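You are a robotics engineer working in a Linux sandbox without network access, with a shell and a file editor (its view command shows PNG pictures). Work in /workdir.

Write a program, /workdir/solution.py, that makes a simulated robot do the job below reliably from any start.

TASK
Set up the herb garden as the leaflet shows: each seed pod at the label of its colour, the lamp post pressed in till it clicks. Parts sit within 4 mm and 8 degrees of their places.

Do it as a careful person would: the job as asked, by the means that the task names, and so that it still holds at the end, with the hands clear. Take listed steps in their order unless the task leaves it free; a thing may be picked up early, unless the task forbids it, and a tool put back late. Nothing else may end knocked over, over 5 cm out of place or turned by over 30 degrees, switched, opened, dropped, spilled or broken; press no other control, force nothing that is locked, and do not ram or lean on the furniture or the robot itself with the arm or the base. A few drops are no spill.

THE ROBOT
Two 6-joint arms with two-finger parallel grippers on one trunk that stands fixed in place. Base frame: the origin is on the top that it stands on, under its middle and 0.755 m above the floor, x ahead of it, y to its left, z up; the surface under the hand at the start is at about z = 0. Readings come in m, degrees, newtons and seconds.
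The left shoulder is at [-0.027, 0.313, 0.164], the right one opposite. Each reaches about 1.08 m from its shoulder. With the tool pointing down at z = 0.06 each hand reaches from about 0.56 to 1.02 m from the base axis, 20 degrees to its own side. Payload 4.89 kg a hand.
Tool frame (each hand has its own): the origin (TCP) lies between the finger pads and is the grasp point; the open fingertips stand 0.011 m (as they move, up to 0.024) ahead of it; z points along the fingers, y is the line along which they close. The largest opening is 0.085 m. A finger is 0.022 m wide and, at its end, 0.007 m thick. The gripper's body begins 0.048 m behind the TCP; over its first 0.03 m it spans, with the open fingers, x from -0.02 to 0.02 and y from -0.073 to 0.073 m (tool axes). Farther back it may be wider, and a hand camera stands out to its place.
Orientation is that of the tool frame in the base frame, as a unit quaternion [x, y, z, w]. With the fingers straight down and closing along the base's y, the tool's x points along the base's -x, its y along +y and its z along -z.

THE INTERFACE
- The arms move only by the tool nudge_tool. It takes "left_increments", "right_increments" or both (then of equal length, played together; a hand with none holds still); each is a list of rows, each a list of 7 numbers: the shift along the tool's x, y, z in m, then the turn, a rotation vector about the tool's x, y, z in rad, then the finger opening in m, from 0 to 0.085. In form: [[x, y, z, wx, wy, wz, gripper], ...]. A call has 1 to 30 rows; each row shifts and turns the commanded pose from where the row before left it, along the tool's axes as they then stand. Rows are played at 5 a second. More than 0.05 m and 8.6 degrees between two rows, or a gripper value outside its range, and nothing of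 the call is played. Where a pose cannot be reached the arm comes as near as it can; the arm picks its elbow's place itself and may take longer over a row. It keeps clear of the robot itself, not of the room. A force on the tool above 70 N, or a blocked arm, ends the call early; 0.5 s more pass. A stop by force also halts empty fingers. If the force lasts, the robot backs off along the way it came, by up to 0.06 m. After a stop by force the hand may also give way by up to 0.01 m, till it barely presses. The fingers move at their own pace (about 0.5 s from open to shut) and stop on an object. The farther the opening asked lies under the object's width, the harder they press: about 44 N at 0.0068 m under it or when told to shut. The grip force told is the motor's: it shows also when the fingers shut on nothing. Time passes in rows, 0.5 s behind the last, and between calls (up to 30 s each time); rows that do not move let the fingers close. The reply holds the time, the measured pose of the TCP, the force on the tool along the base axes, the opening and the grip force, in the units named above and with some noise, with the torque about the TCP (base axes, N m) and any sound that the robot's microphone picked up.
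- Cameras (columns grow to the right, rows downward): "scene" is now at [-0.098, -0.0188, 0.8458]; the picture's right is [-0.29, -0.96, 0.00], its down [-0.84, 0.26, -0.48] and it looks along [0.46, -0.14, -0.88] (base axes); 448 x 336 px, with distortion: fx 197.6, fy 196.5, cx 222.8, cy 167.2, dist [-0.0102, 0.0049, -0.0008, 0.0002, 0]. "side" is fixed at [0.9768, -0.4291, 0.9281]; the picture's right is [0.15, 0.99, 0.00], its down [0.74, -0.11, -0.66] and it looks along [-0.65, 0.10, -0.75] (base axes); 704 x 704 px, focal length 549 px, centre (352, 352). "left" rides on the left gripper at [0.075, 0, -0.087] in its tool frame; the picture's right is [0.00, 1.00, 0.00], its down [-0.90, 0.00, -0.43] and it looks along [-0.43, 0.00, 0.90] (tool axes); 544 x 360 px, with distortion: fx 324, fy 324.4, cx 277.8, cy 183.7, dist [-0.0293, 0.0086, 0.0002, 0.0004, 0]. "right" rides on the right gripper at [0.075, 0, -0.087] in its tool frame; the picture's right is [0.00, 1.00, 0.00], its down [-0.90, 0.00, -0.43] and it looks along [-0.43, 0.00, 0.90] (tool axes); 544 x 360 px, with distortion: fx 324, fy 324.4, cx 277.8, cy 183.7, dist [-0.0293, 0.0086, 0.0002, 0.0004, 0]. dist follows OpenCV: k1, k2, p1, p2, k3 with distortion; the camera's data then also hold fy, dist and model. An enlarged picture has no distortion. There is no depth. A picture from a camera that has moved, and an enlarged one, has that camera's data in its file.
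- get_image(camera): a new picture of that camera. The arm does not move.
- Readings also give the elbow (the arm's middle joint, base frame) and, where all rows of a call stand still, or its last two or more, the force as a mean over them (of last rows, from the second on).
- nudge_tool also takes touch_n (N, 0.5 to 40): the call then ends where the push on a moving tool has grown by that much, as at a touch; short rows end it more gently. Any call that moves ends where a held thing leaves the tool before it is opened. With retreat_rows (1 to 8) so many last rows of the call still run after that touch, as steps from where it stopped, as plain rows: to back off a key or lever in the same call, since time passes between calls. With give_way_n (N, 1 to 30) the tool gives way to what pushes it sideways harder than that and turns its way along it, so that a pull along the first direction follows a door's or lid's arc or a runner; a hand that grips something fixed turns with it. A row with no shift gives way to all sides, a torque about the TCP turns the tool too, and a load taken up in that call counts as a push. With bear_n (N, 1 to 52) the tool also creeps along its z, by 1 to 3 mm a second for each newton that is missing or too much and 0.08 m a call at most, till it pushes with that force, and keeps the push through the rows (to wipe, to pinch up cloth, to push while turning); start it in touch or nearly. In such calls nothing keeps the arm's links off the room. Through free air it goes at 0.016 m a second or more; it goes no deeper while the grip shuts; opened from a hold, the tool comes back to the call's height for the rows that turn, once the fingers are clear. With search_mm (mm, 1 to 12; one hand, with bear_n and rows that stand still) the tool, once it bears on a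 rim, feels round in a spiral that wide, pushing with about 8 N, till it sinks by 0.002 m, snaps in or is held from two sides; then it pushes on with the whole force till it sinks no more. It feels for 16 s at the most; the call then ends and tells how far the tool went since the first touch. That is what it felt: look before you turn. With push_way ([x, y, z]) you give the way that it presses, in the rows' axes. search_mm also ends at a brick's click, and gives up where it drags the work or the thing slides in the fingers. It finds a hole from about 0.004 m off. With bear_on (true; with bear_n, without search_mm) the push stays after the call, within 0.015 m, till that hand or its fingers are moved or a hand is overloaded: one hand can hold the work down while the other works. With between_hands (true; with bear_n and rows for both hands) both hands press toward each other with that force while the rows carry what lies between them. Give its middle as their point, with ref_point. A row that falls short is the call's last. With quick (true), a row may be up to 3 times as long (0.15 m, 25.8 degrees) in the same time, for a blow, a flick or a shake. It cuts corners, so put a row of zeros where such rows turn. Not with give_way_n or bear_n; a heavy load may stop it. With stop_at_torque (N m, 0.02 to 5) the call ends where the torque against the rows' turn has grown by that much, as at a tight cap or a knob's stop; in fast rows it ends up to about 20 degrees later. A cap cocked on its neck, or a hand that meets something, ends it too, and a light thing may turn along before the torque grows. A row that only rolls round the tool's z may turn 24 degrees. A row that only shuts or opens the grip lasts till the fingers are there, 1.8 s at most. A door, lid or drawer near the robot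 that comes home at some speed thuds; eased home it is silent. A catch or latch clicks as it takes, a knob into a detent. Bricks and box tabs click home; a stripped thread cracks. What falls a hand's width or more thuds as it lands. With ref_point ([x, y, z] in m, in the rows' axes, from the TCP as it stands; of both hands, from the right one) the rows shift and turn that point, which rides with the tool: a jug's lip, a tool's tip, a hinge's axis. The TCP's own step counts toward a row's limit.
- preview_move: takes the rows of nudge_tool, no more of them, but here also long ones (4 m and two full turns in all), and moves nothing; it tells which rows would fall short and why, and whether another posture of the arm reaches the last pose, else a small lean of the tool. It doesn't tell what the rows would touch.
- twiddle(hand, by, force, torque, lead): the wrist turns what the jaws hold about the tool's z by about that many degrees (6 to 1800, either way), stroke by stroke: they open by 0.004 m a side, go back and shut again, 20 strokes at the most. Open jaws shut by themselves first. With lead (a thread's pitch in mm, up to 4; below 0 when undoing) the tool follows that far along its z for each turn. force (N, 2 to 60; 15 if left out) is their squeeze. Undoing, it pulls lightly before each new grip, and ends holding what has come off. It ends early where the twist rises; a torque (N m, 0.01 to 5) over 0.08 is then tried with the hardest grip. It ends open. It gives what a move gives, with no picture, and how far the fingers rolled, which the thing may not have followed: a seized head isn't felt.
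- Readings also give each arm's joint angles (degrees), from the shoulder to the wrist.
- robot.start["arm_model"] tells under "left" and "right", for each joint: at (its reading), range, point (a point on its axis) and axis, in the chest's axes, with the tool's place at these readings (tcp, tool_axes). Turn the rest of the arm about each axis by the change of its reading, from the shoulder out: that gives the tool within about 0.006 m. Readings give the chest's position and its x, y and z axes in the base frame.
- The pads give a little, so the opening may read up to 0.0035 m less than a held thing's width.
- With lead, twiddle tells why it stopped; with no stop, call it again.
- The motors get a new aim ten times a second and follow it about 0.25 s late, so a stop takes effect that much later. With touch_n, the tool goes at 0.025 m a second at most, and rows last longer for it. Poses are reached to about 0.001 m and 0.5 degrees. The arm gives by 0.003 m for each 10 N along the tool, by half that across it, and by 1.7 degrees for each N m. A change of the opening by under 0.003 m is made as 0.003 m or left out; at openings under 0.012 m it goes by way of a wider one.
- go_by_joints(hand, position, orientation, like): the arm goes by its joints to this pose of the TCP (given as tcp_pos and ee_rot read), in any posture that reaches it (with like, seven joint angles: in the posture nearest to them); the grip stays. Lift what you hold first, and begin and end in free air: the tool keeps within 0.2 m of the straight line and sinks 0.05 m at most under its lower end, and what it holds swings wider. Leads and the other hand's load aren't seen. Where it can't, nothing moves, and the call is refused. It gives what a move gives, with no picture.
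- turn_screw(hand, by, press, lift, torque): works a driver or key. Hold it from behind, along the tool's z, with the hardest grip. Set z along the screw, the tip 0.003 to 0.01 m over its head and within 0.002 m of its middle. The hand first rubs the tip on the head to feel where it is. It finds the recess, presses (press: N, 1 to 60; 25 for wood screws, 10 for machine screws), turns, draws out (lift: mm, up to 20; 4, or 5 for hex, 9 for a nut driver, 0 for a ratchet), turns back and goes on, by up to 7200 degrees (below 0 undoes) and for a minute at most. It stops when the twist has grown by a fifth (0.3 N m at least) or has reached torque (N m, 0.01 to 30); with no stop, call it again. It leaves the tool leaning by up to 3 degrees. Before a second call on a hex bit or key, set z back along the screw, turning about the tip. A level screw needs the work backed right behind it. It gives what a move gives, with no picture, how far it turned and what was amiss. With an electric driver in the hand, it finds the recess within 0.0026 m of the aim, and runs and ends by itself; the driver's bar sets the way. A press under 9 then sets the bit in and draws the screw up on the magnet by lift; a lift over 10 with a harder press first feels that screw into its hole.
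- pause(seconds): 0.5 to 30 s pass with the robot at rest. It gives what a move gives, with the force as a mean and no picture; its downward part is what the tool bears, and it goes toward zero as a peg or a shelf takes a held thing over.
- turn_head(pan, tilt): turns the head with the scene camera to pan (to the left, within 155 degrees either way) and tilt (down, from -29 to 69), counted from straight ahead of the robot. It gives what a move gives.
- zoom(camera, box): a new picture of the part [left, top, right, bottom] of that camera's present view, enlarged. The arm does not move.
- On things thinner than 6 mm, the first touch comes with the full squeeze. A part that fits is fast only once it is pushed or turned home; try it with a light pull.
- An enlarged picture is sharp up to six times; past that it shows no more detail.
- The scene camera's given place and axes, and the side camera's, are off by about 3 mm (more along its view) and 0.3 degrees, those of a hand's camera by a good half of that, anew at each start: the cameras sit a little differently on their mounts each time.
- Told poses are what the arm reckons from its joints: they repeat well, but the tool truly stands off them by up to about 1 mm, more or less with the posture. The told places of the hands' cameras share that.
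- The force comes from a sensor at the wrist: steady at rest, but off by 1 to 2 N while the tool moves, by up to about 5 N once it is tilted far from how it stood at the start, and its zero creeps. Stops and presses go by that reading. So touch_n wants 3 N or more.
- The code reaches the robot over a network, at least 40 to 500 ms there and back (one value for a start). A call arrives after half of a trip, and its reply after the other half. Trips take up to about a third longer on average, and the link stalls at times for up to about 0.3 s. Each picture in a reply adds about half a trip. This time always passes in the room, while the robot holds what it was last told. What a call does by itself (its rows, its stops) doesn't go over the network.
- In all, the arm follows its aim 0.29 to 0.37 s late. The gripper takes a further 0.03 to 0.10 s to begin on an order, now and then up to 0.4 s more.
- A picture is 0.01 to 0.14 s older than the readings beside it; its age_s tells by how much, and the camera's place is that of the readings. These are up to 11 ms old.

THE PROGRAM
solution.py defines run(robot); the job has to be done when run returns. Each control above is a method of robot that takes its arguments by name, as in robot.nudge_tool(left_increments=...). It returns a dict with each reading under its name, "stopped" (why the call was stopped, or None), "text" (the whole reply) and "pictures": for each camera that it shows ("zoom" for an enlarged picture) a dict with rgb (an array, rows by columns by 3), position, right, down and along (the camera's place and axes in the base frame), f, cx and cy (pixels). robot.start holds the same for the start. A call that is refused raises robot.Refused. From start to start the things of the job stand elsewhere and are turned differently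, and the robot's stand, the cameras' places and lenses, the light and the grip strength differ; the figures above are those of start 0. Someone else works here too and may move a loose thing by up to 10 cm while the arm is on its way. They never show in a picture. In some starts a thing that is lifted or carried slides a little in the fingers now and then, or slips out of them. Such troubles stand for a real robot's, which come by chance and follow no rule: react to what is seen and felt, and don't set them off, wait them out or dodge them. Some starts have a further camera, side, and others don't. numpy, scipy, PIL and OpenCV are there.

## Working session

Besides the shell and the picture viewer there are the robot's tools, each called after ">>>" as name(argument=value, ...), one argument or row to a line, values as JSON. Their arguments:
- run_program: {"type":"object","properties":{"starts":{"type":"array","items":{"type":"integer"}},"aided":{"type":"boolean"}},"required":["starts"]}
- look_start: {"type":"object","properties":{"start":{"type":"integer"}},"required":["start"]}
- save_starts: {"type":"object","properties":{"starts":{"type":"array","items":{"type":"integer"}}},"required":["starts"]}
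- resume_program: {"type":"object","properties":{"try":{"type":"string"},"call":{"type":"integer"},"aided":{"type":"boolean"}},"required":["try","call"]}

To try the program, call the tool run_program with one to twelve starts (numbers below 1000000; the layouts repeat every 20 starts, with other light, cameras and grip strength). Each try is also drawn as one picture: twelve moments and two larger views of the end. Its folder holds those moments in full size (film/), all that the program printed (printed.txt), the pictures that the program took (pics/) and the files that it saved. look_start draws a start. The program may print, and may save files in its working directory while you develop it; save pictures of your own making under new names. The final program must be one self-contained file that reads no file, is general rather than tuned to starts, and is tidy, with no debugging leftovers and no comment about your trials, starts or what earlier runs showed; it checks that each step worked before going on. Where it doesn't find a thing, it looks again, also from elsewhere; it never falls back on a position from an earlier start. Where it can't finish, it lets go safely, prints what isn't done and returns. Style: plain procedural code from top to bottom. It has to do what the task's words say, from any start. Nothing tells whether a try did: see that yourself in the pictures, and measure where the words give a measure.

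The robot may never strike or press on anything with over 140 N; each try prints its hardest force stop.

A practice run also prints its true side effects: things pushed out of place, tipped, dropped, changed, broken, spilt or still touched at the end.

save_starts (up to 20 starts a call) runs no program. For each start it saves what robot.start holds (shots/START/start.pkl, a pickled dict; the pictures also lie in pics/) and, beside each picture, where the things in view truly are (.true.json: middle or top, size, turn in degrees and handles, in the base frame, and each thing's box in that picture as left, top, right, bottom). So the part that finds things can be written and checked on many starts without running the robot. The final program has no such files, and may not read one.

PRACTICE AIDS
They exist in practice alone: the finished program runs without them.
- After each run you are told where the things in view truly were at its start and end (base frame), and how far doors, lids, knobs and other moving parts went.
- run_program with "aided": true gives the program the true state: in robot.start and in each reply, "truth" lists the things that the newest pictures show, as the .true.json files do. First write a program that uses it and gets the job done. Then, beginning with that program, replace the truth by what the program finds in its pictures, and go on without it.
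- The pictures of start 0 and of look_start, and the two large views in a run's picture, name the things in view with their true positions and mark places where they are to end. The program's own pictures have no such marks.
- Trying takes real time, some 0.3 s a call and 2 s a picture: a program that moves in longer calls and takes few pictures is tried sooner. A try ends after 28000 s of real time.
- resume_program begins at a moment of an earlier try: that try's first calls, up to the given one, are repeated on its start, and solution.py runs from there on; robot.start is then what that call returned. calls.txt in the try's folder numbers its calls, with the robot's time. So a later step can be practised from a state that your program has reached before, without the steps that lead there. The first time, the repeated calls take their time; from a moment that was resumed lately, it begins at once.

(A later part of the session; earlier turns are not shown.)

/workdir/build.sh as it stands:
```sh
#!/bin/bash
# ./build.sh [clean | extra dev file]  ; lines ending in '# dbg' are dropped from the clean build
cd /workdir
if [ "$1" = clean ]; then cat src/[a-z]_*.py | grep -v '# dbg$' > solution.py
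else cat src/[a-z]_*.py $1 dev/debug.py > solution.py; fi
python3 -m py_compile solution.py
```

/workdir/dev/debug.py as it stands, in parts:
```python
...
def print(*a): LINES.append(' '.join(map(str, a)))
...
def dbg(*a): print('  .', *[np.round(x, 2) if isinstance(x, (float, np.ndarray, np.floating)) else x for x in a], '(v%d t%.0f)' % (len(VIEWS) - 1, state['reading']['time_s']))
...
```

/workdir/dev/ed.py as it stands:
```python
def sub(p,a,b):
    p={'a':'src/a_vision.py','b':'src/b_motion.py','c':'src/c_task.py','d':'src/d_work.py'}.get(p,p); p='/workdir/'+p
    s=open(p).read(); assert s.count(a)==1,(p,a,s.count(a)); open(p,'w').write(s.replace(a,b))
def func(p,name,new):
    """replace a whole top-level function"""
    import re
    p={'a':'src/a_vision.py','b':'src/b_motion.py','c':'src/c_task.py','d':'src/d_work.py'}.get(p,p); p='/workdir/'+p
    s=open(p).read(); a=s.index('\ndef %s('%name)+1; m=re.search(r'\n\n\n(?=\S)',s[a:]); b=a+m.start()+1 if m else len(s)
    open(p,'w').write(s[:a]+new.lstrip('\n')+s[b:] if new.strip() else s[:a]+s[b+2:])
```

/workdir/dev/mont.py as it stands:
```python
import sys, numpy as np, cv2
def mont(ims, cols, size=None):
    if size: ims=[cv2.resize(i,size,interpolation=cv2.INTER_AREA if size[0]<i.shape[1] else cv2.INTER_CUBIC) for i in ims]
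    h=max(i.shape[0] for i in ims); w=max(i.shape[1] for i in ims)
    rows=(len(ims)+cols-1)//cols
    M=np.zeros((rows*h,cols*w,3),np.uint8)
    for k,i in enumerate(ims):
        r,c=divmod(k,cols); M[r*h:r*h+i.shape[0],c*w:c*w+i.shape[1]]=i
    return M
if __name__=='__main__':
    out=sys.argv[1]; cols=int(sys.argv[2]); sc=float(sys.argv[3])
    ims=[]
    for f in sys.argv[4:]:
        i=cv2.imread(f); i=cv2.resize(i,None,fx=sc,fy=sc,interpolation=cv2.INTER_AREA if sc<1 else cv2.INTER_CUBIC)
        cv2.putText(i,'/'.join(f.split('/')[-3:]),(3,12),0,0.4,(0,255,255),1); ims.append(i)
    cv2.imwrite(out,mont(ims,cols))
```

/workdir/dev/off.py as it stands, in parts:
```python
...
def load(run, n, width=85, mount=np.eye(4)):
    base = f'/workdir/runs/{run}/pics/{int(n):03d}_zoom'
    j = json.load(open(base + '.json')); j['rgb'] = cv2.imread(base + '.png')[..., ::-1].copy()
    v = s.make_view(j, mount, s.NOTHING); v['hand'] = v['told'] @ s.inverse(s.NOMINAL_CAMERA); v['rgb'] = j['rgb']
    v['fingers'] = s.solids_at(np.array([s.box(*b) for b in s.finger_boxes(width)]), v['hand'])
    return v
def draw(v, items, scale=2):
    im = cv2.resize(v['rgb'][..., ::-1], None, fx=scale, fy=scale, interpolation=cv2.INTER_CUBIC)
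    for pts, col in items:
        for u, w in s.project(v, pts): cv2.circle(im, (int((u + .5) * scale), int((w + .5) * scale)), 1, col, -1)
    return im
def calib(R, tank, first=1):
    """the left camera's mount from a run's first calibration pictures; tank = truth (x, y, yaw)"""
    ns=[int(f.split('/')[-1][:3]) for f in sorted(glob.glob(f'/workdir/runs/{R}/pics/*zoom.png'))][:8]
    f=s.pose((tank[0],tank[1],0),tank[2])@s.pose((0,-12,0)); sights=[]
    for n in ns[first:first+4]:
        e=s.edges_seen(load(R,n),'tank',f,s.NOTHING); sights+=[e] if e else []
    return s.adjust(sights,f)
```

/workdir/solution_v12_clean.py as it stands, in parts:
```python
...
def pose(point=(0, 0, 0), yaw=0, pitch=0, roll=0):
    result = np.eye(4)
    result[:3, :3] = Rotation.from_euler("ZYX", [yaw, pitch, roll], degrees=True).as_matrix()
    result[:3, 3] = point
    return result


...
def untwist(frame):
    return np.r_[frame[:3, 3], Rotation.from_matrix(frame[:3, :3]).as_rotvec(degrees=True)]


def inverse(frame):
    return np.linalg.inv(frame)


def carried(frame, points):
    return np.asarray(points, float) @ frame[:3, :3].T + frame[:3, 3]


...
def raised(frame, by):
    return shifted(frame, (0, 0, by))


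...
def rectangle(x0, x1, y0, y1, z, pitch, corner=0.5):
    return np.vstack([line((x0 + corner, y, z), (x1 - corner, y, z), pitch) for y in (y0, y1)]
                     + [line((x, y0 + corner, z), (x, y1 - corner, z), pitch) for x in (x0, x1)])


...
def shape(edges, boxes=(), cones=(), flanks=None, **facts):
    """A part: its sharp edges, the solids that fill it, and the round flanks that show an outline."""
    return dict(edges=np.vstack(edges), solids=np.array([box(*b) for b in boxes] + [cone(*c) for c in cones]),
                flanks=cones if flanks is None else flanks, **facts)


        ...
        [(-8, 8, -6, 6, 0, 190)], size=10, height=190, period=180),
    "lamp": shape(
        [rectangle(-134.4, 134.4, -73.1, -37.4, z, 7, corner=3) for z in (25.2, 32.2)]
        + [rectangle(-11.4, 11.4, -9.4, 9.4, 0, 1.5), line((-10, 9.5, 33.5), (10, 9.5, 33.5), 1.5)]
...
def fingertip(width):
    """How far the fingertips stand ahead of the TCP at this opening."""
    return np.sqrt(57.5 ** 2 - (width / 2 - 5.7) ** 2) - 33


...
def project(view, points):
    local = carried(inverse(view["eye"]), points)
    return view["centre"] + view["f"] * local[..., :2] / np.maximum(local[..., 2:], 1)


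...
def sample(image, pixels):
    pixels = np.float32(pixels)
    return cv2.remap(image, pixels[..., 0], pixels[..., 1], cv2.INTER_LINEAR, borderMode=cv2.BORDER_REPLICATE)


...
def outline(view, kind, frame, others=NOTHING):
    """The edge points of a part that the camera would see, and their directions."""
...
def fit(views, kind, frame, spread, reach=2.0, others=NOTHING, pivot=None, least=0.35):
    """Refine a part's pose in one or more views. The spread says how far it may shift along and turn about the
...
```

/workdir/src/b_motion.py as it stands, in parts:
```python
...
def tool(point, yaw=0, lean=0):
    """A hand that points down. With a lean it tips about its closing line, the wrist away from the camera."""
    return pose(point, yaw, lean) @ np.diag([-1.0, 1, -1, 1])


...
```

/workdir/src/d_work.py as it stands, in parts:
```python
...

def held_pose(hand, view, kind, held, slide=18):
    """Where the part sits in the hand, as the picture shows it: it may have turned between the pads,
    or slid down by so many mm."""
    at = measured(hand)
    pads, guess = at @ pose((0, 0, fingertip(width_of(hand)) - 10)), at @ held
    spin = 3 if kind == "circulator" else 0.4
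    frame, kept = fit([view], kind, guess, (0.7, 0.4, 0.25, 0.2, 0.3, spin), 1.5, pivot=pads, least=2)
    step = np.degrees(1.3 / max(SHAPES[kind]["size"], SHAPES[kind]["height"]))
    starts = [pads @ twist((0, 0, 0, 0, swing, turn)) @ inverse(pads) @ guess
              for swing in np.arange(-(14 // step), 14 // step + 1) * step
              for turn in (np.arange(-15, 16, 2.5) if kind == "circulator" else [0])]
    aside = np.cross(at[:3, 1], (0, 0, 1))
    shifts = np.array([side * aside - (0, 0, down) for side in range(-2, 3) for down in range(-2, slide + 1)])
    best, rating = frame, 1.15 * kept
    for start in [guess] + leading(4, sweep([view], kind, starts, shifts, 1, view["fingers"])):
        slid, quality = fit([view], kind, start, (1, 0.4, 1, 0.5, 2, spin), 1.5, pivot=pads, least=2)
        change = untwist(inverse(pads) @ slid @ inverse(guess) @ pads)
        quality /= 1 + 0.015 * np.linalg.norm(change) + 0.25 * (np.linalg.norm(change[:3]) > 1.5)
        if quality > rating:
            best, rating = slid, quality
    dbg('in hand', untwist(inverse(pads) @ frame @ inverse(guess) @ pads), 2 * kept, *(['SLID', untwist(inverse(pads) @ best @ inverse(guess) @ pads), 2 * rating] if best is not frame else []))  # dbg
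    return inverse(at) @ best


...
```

View /workdir/tmp/m2.png

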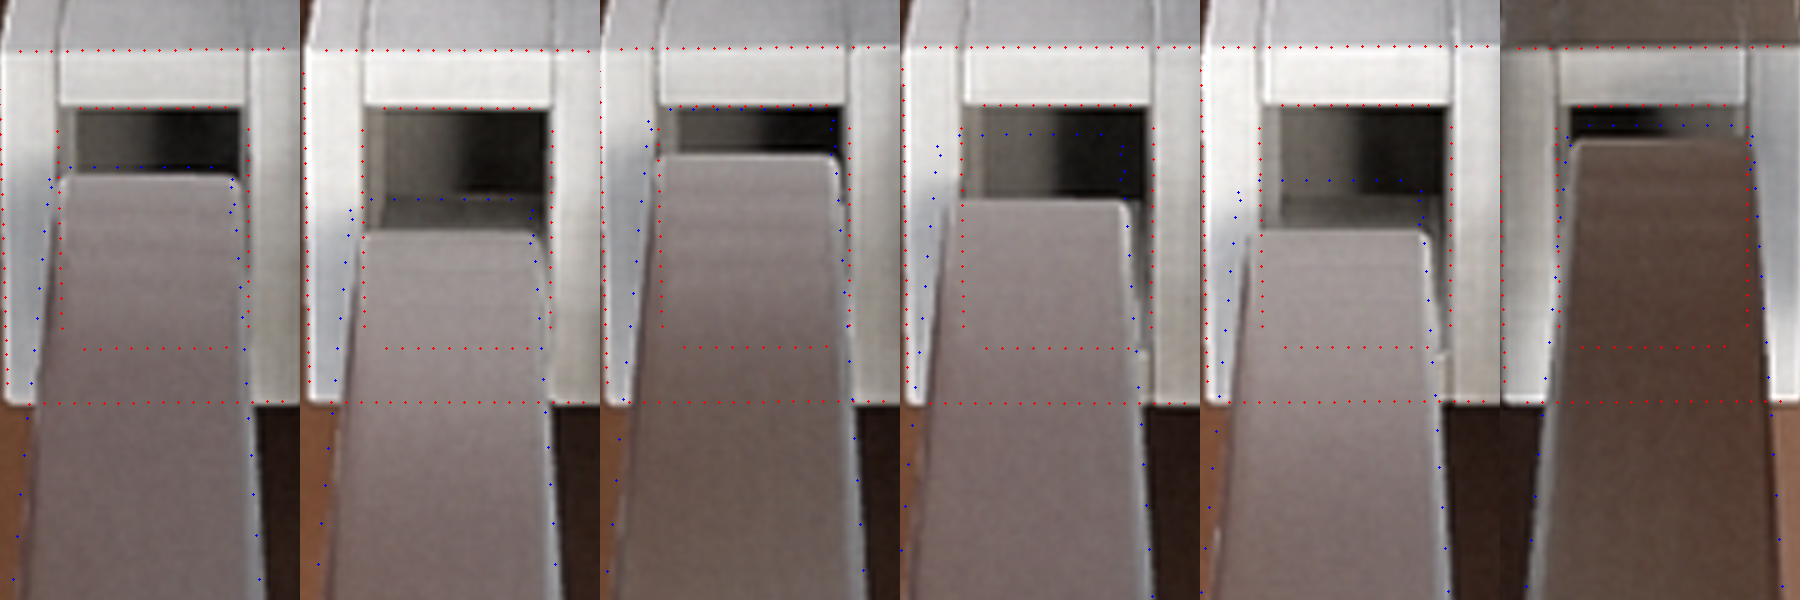

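```bash
cd /workdir; diff <(cat src_v9/[a-z]_*.py | grep -v '# dbg$') <(cat src_v11/[a-z]_*.py | grep -v '# dbg$') | cut -c1-160
```

```text
992a993,997
> def gap_under(kind, frame, others):
>     """How far a part at this pose is from the table or whatever else could bear it."""
>     return min(lowest(kind, frame), clearance(carried(frame, bulk(kind)), others) + 1)
> 
> 
995,996c1000
<     points = carried(frame, bulk(kind))
<     gap = min(points[:, 2].min(), clearance(points, others) + 1)
---
>     gap = gap_under(kind, frame, others)
1020c1024,1026
<     return quality > 0.45 and whole and looks_like(views[0], kind, part["frame"]) and lowest(kind, part["frame"]) > -4
---
>     # A long part may rest on things that it hides.
>     borne = lowest(kind, part["frame"]) > -4 and (gap_under(kind, part["frame"], others) < 20 or not is_small(kind))
>     return quality > 0.45 and whole and borne and looks_like(views[0], kind, part["frame"])
1034c1040,1041
<         if examine(hand, part, solids_of(known)) and wanted(part, step):
---
>         if (examine(hand, part, solids_of(known)) and wanted(part, step)
>                 and not any(other["kind"] == kind and alike(kind, part["frame"], other["frame"]) for other in assembly())):
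1053c1060,1065
<         find_garden(hand)
---
>         try:
>             find_garden(hand)
>         except Unfinished:
>             # It may still be there, half hidden under a fallen part.
>             if not sight(view, landmark(), 8):
>                 raise
1243c1255
<             # Where the fingers have met something unforeseen, another tilt is tried, and then another way to close.
---
>             # Where the hand has failed before, another tilt is tried, and then another way to close.
1283a1296,1306
> def hover(hand, part, grip, others):
>     """Bring the hand just above its grip, opened wide for a better view if there is room.
>     Close by other things it feels its way down. Returns whether it got there."""
>     above = raised(part["frame"] @ grip["hand"], hover_height(part, grip))
>     rooms = {rise: room_for(hand, raised(above, rise), dict(grip, play=grip["play"] + 10), others, 0)
>              for rise in range(0, 250, 15)}
>     rise = next((rise for rise, room in rooms.items() if room >= 8), max(rooms))
>     opening = min(WIDE, open_width(grip) + 20 * (rooms[0] > 3))
>     return travel(hand, raised(above, rise), opening) and (rise == 0 or move(hand, above, stride=5, touch_n=5))
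> 
> 
1287c1310,1311
<     if not travel(hand, raised(part["frame"] @ grip["hand"], hover_height(part, grip)), min(WIDE, open_width(grip) + 20)):
---
>     if not hover(hand, part, grip, others):
>         state["misses"].append(part["frame"] @ grip["hand"])
1293c1317
<         return quality > 0.4
---
>         return quality > 0.3
1309c1333
<     move(hand, raised(near, hover_height(part, grip) - 33), opening=open_width(grip))
---
>     move(hand, raised(near, hover_height(part, grip) - 33), opening=open_width(grip), stride=5, touch_n=5)
1465a1490,1491
>     if holding(hand, grip):
>         state["misses"].append(goal_of(step) @ turn @ inverse(held))
1506,1508c1532,1535
<     choices = [(pose(), grips_on(kind))] * (kind != "gauge") + [(pose((0, 0, 0), 0, *RESTS[kind][0]), grips_on(kind))]
<     for rest, families in choices + [(part["frame"], pinches(part))]:
<         step = 180 if SHAPES[kind]["size"] > 100 else 45 if SHAPES[kind]["period"] or tilt_of(rest) > 1 else 360
---
>     sides = [pose((0, 0, 0), 0, *rest) for rest in RESTS[kind][:2 if kind == "circulator" else 1]]
>     choices = [([pose()], grips_on(kind))] * (kind != "gauge") + [(sides, grips_on(kind))]
>     for rests, families in choices + [([part["frame"]], pinches(part))]:
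>         step = 180 if SHAPES[kind]["size"] > 100 else 45 if SHAPES[kind]["period"] or tilt_of(rests[0]) > 1 else 360
1510c1537
<                 for place in places for yaw in range(0, 360, step)]
---
>                 for rest in rests for place in places for yaw in range(0, 360, step)]
```

```bash
cd /workdir/dev; cat > t42.py <<'E'
from off import *
np.set_printoptions(precision=2)
# replay the in-hand estimates of the post for clean runs
held0=s.inverse(s.tool((0,0,160+s.fingertip(12)-15),0))
for R,tk,ns in (('035_start120',(334,-156,-88),(518,520,527,529,535,537,544,546,552,554)),('035_start122',(351,-147,-86),(546,548,555,557)),('035_start130',(305,-148,-153),(530,532,539,541))):
    mount,tank,miss=calib(R,tk); print(R,miss); held=held0
    for i,n in enumerate(ns):
        v=load(R,n,12,mount)
        s.measured=lambda h:v['hand']; s.width_of=lambda h:12
        held=s.held_pose('left',v,'post',held,2 if i%2 else 18)
        d=s.untwist(s.inverse(held0)@held); print('  ',n,'foot vs nominal',d)
E
python3 t42.py
```

```text
035_start120 0.19753154567543163
   518 foot vs nominal [-1.61  0.33 -0.41  0.13  0.3  -0.01]
   520 foot vs nominal [-3.61  0.77 -1.54  0.33  1.02  0.02]
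   527 foot vs nominal [-2.87  0.62 -1.48  0.28  1.15  0.02]
   529 foot vs nominal [-2.27  0.87 -1.48  0.4   1.06  0.04]
   535 foot vs nominal [-2.4   0.66 -1.57  0.33  1.08  0.03]
   537 foot vs nominal [-2.63  0.73 -1.58  0.36  1.16  0.06]
   544 foot vs nominal [-3.3   0.66 -1.63  0.32  1.34  0.04]
   546 foot vs nominal [-3.18  1.35 -1.62  0.61  1.35  0.04]
   552 foot vs nominal [-3.08  1.14 -1.61  0.51  1.41  0.02]
   554 foot vs nominal [-4.55  1.53 -1.6   0.69  1.79  0.03]
035_start122 0.20742411813889206
   546 foot vs nominal [-0.16 -0.15 -0.08  0.06 -0.14  0.03]
   548 foot vs nominal [-1.29  0.04 -0.11  0.26  0.24  0.06]
   555 foot vs nominal [-0.61  0.19 -0.15  0.38  0.06  0.11]
   557 foot vs nominal [ 2.3   0.06 -0.09  0.25 -1.14  0.07]
035_start130 0.17773798611091252
   530 foot vs nominal [-0.71  0.49  0.01  0.07  0.07 -0.03]
   532 foot vs nominal [ 0.53  0.14  0.01 -0.08 -0.16 -0.04]
   539 foot vs nominal [ 0.63  0.31 -0.   -0.03 -0.24 -0.02]
   541 foot vs nominal [-1.82  0.71 -0.94  0.19  0.46  0.04]
```

```bash
cd /workdir/dev; cat > t43.py <<'E'
from off import *
import pickle
from mont import mont
np.set_printoptions(precision=2)
held0=s.inverse(s.tool((0,0,160+s.fingertip(12)-15),0))
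cases=[]
TK={120:(334,-156,-88),122:(351,-147,-86),125:(343,-154,-89),127:(290,-154,26),130:(305,-148,-153),131:(329,-134,27),134:(348,-156,-92),135:(293,-138,-149),136:(333,-160,-92),137:(353,-179,-159),133:(354,-127,19)}
NS={120:(518,520,527,529,535,537,544,546,552,554,0,580,582),122:(546,548,555,557),125:(540,542),127:(529,531),130:(530,532,539,541),131:(531,533),134:(521,523),135:(524,526),136:(672,674),137:(518,520),133:(567,0,569,0,591,593)}
for k in TK:
    R=f'035_start{k}'; mount=calib(R,TK[k])[0]; seq=[]
    for n in NS[k]+(0,):
        if n: seq.append((n,load(R,n,12,mount)))
        else: cases.append((R,held0,seq)); seq=[]
for d in sorted(glob.glob('/workdir/runs/02[47]_*')):
    V,L=pickle.load(open(d+'/log.pkl','rb')); fs=sorted(glob.glob(d+'/pics/*zoom.png')); R=d.split('/')[-1]
    es=[x for x in L if x['kind']=='post' and x['spread'][:2]==(0.7,0.4)][:2]
    seq=[(int(fs[e['view']].split('/')[-1][:3]),load(R,fs[e['view']].split('/')[-1][:3],12,V[e['view']]['mount'])) for e in es]
    cases.append((R,s.inverse(seq[0][1]['hand'])@es[0]['guess'],seq))
pickle.dump(cases,open('/workdir/tmp/postcases.pkl','wb'))
E
python3 t43.py; cat > t44.py <<'E'
from off import *
import pickle
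from mont import mont
cases=pickle.load(open('/workdir/tmp/postcases.pkl','rb')); out=[]
def side(v,f): return np.sign(s.carried(s.inverse(f),v['eye'][:3,3])[0])
def foot_miss(v,f):
    """mm (toward the camera) from the pose's foot edge to the first edge met down the post's face"""
    sx=side(v,f); t=np.arange(-9,9,.1); ys=np.arange(-3.5,3.6,1)
    pts=np.array([[(sx*(8+a),y,0) for a in t] for y in ys]); c=s.sample(v['smooth'],s.project(v,s.carried(f,pts)))
    g=np.linalg.norm(c[:,6:]-c[:,:-6],axis=2).mean(0); t=t[3:-3]
    i=next((i for i in range(5,len(g)-5) if g[i]>14 and g[i]==g[i-5:i+6].max()),None)
    return np.nan if i is None else t[i]
if __name__=='__main__':
  for R,held,seq in cases:
    h0=held; txt=[]
    for i,(n,v) in enumerate(seq):
        s.measured=lambda h:v['hand']; s.width_of=lambda h:12
        held=s.held_pose('left',v,'post',held,2 if i%2 else 18)
        if i%2:
            f=v['hand']@h0; a,b=foot_miss(v,f),foot_miss(v,v['hand']@held); txt.append('%d nominal %+.1f now %+.1f'%(n,a,b))
            c=s.project(v,f[:3,3]).astype(int); k=2; sx=side(v,f)
            im=draw(v,[(s.carried(f,[(sx*(8+np.nan_to_num(a)),y,0) for y in (-6,-4,4,6)]),(0,0,255))],k); im=im[k*(c[1]-50):k*(c[1]+25),k*(c[0]-32):k*(c[0]+32)].copy(); cv2.putText(im,R[9:]+':%d'%n,(2,145),0,.4,(0,255,255)); out.append(im)
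    print(R,' | '.join(txt))
  cv2.imwrite('/workdir/tmp/m2.png',mont(out,11))
E
python3 t44.py
```

```text
035_start120 520 nominal -0.5 now -4.5 | 529 nominal -2.3 now -4.9 | 537 nominal -3.0 now -6.1 | 546 nominal -4.3 now -8.0 | 554 nominal -3.3 now -6.2
035_start120 582 nominal -0.9 now -2.2
035_start122 548 nominal -1.5 now -2.8 | 557 nominal -2.4 now -0.2
035_start125 542 nominal -0.1 now -0.2
035_start127 531 nominal -1.5 now -0.2
035_start130 532 nominal -2.2 now -1.7 | 541 nominal -2.5 now -4.5
035_start131 533 nominal -2.1 now -3.7
035_start134 523 nominal -0.9 now -0.2
035_start135 526 nominal -1.0 now -0.2
035_start136 674 nominal +0.5 now -0.1
035_start137 520 nominal -1.5 now -3.6
035_start133 
035_start133 
035_start133 593 nominal -0.5 now -0.1
024_start42 544 nominal -0.8 now -0.1
024_start44 537 nominal -1.4 now -0.3
024_start45 518 nominal -1.2 now -0.2
024_start47 632 nominal -0.7 now -2.5
024_start48 550 nominal -1.7 now -0.2
024_start51 573 nominal -1.5 now -0.2
024_start52 528 nominal +2.7 now -0.1
024_start53 538 nominal -0.5 now -0.2
024_start54 527 nominal -0.6 now -0.1
024_start55 519 nominal -0.8 now -0.3
024_start56 519 nominal -1.1 now -3.1
024_start57 519 nominal +0.7 now -0.2
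027_start100 522 nominal -1.1 now -0.2
027_start101 560 nominal -0.5 now -0.1
027_start103 517 nominal -0.8 now -0.1
027_start104 534 nominal -2.3 now -0.0
027_start106 538 nominal -1.2 now -0.2
027_start107 568 nominal -1.2 now -0.2
027_start109 528 nominal -0.5 now -0.2
027_start110 551 nominal -2.2 now -0.2
027_start112 522 nominal -1.2 now -0.2
027_start115 517 nominal -1.8 now -2.0
027_start118 520 nominal -1.3 now -0.2
027_start119 526 nominal -1.6 now -0.2
```

View /workdir/tmp/m2.png

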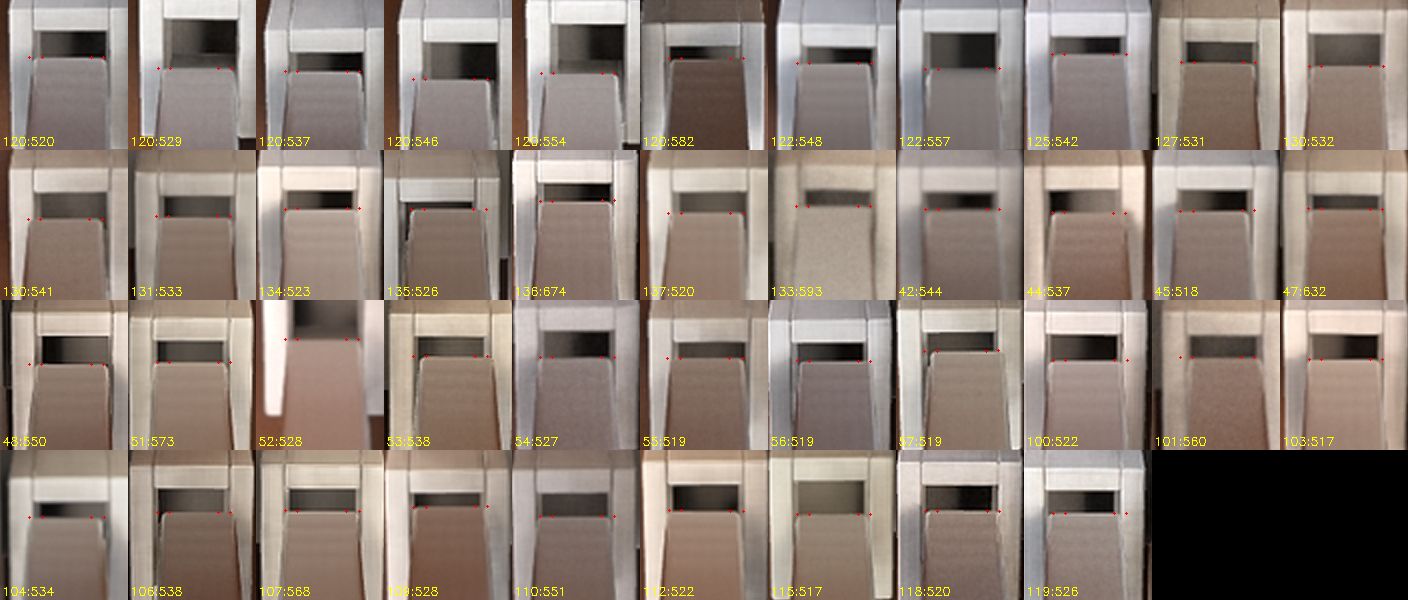

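```bash
cd /workdir/dev; python3 - <<'E'
from ed import *
sub('a','''    "lamp": shape(
        [rectangle(-134.4''','''    "post top": shape(
        [rectangle(-7.85, 7.85, -5.85, 5.85, 190, 1)], [(-8, 8, -6, 6, 0, 190)], size=10, height=190, period=180),
    "lamp": shape(
        [rectangle(-134.4''')
sub('d','''def held_pose(hand, view, kind, held, slide=18):''','''def hanging_post(view, guess, pads):
    """The pose of the post that hangs from the pads. Its long edges don't show how far it has slid or swung. The first
    is read from its top, the second from its foot: the first edge met on the way down its face in an enlarged picture."""
    frame = max((raised(guess, -down) for down in range(0, 45, 3)),
                key=lambda slid: fit([view], "post top", slid, (1, 0.5, 1, 0.1, 0.1, 1), 1.5, least=1)[1])
    frame = fit([view], "post", frame, (0.05, 0.4, 0.05, 0.2, 0.02, 0.4), 1.5, pivot=pads)[0]
    if view["f"] < 600:
        return frame
    facing, steps = np.cross(frame[:3, 2], pads[:3, 1]), np.arange(-12, 12, 0.1)
    way = frame[:3, 3] + facing * (abs(facing @ frame[:3, :2]) @ (7.8, 5.8) + steps[:, None])
    strip = sample(view["smooth"], project(view, way + np.arange(-3, 4)[:, None, None] * pads[:3, 1]))
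    change = np.linalg.norm(strip[:, 6:] - strip[:, :-6], axis=2).mean(0)
    miss = next((steps[at + 3] for at in range(5, len(change) - 5) if 14 < change[at] == change[at - 5:at + 6].max()), 0)
    dbg('post', 'slid', (guess - frame)[2, 3], 'foot', miss)  # dbg
    return pads @ pose(pitch=np.degrees(miss / np.linalg.norm((frame - pads)[:3, 3]))) @ inverse(pads) @ frame


def held_pose(hand, view, kind, held, slide=18):''')
sub('d','''    spin = 3 if kind == "circulator" else 0.4
''','''    if kind == "post" and held[2, 2] < -0.9:
        return inverse(at) @ hanging_post(view, guess, pads)
    spin = 3 if kind == "circulator" else 0.4
''')
E
cd ..; ./build.sh clean; cd dev; cat > t45.py <<'E'
from t44 import *
np.set_printoptions(precision=2)
for R,held,seq in cases:
    h0=held; txt=[]
    for i,(n,v) in enumerate(seq):
        s.measured=lambda h:v['hand']; s.width_of=lambda h:12
        held=s.held_pose('left',v,'post',held,2 if i%2 else 18)
        if i%2 or len(seq)==1:
            f=v['hand']@held; txt.append('%d f%.0f miss %+.1f d%s'%(n,v['f'],foot_miss(v,f),s.untwist(s.inverse(h0)@held)[:3].round(1)))
            c=s.project(v,f[:3,3]).astype(int); k=2
            im=draw(v,[(s.outline(v,'post',f)[0],(0,0,255))],k); im=im[k*(c[1]-50):k*(c[1]+25),k*(c[0]-32):k*(c[0]+32)].copy(); cv2.putText(im,R[9:]+':%d'%n,(2,145),0,.4,(0,255,255)); out.append(im)
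    print(R,' | '.join(txt))
cv2.imwrite('/workdir/tmp/m2.png',cv2.resize(mont(out,11),None,fx=1.25,fy=1.25))
E
python3 t45.py; cd ..; P=runs/035_start128/pics; python3 dev/mont.py tmp/m.png 3 1.0 $P/578_zoom.png $P/580_zoom.png $P/588_zoom.png $P/597_zoom.png $P/605_zoom.png $P/614_zoom.png
```

```text
035_start120 520 f802 miss -0.2 d[0.3 0.5 0. ] | 529 f796 miss -0.2 d[2.  0.6 0. ] | 537 f808 miss -0.2 d[2.8 0.3 0.1] | 546 f808 miss -0.2 d[4.1 0.5 0.1] | 554 f802 miss -0.2 d[3.1 0.7 0.1]
035_start120 582 f807 miss -0.2 d[ 0.8  0.1 -0. ]
035_start122 548 f814 miss -0.2 d[ 2.1 -0.1 -3. ] | 557 f814 miss -0.2 d[ 3.   0.1 -3. ]
035_start125 542 f797 miss -0.2 d[-0.  -0.1 -0. ]
035_start127 531 f808 miss -0.2 d[ 2.1 -0.2 -3. ]
035_start130 532 f799 miss -0.2 d[ 2.   0.1 -0. ] | 541 f802 miss -0.2 d[2.3 0.1 0. ]
035_start131 533 f807 miss -0.2 d[ 2.   0.4 -0. ]
035_start134 523 f802 miss -0.3 d[ 1.5 -0.1 -3. ]
035_start135 526 f814 miss -0.2 d[ 1.5 -0.2 -3. ]
035_start136 674 f808 miss -0.2 d[ 0.1 -0.4 -3. ]
035_start137 520 f807 miss -0.2 d[ 2.1  0.2 -3. ]
035_start133 567 f316 miss +6.3 d[  0.   -0.1 -42. ]
035_start133 569 f316 miss +nan d[  0.8  -0.7 -42. ]
035_start133 593 f796 miss -0.2 d[ 0.3 -0.2  0. ]
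024_start42 544 f802 miss -0.2 d[ 1.4  0.  -3. ]
024_start44 537 f796 miss -0.2 d[ 1.2 -0.2 -0. ]
024_start45 518 f810 miss -0.2 d[ 1.  -1.1 -0. ]
024_start47 632 f807 miss -0.2 d[0.5 0.  0. ]
024_start48 550 f807 miss -0.3 d[ 1.5  0.9 -0. ]
024_start51 573 f797 miss -0.2 d[ 1.3 -0.5  0. ]
024_start52 528 f774 miss -0.2 d[-2.9  0.8  0. ]
024_start53 538 f802 miss -0.1 d[0.4 1.  0. ]
024_start54 527 f802 miss -0.2 d[ 0.4 -0.5  0. ]
024_start55 519 f802 miss -0.2 d[0.6 0.3 0. ]
024_start56 519 f802 miss -0.2 d[ 0.9  0.  -0. ]
024_start57 519 f807 miss -0.2 d[-0.9  1.1 -0. ]
027_start100 522 f807 miss -0.2 d[ 0.9 -0.7  0. ]
027_start101 560 f803 miss -0.2 d[ 1.1  1.3 -3. ]
027_start103 517 f807 miss -0.2 d[ 0.6 -0.5 -0. ]
027_start104 534 f808 miss -0.2 d[ 2.1 -0.2  0. ]
027_start106 538 f808 miss -0.2 d[1.  0.7 0. ]
027_start107 568 f808 miss -0.1 d[ 1.  -0.2  0. ]
027_start109 528 f814 miss -0.2 d[ 0.2 -0.3  0. ]
027_start110 551 f807 miss -0.2 d[ 2.  -0.7  0. ]
027_start112 522 f807 miss -0.2 d[ 1.  -0.5  0. ]
027_start115 517 f808 miss -0.2 d[ 1.6 -0.5  0. ]
027_start118 520 f802 miss -0.2 d[ 1.1 -0.3 -0. ]
027_start119 526 f808 miss -0.2 d[ 1.4 -1.7 -0. ]
```

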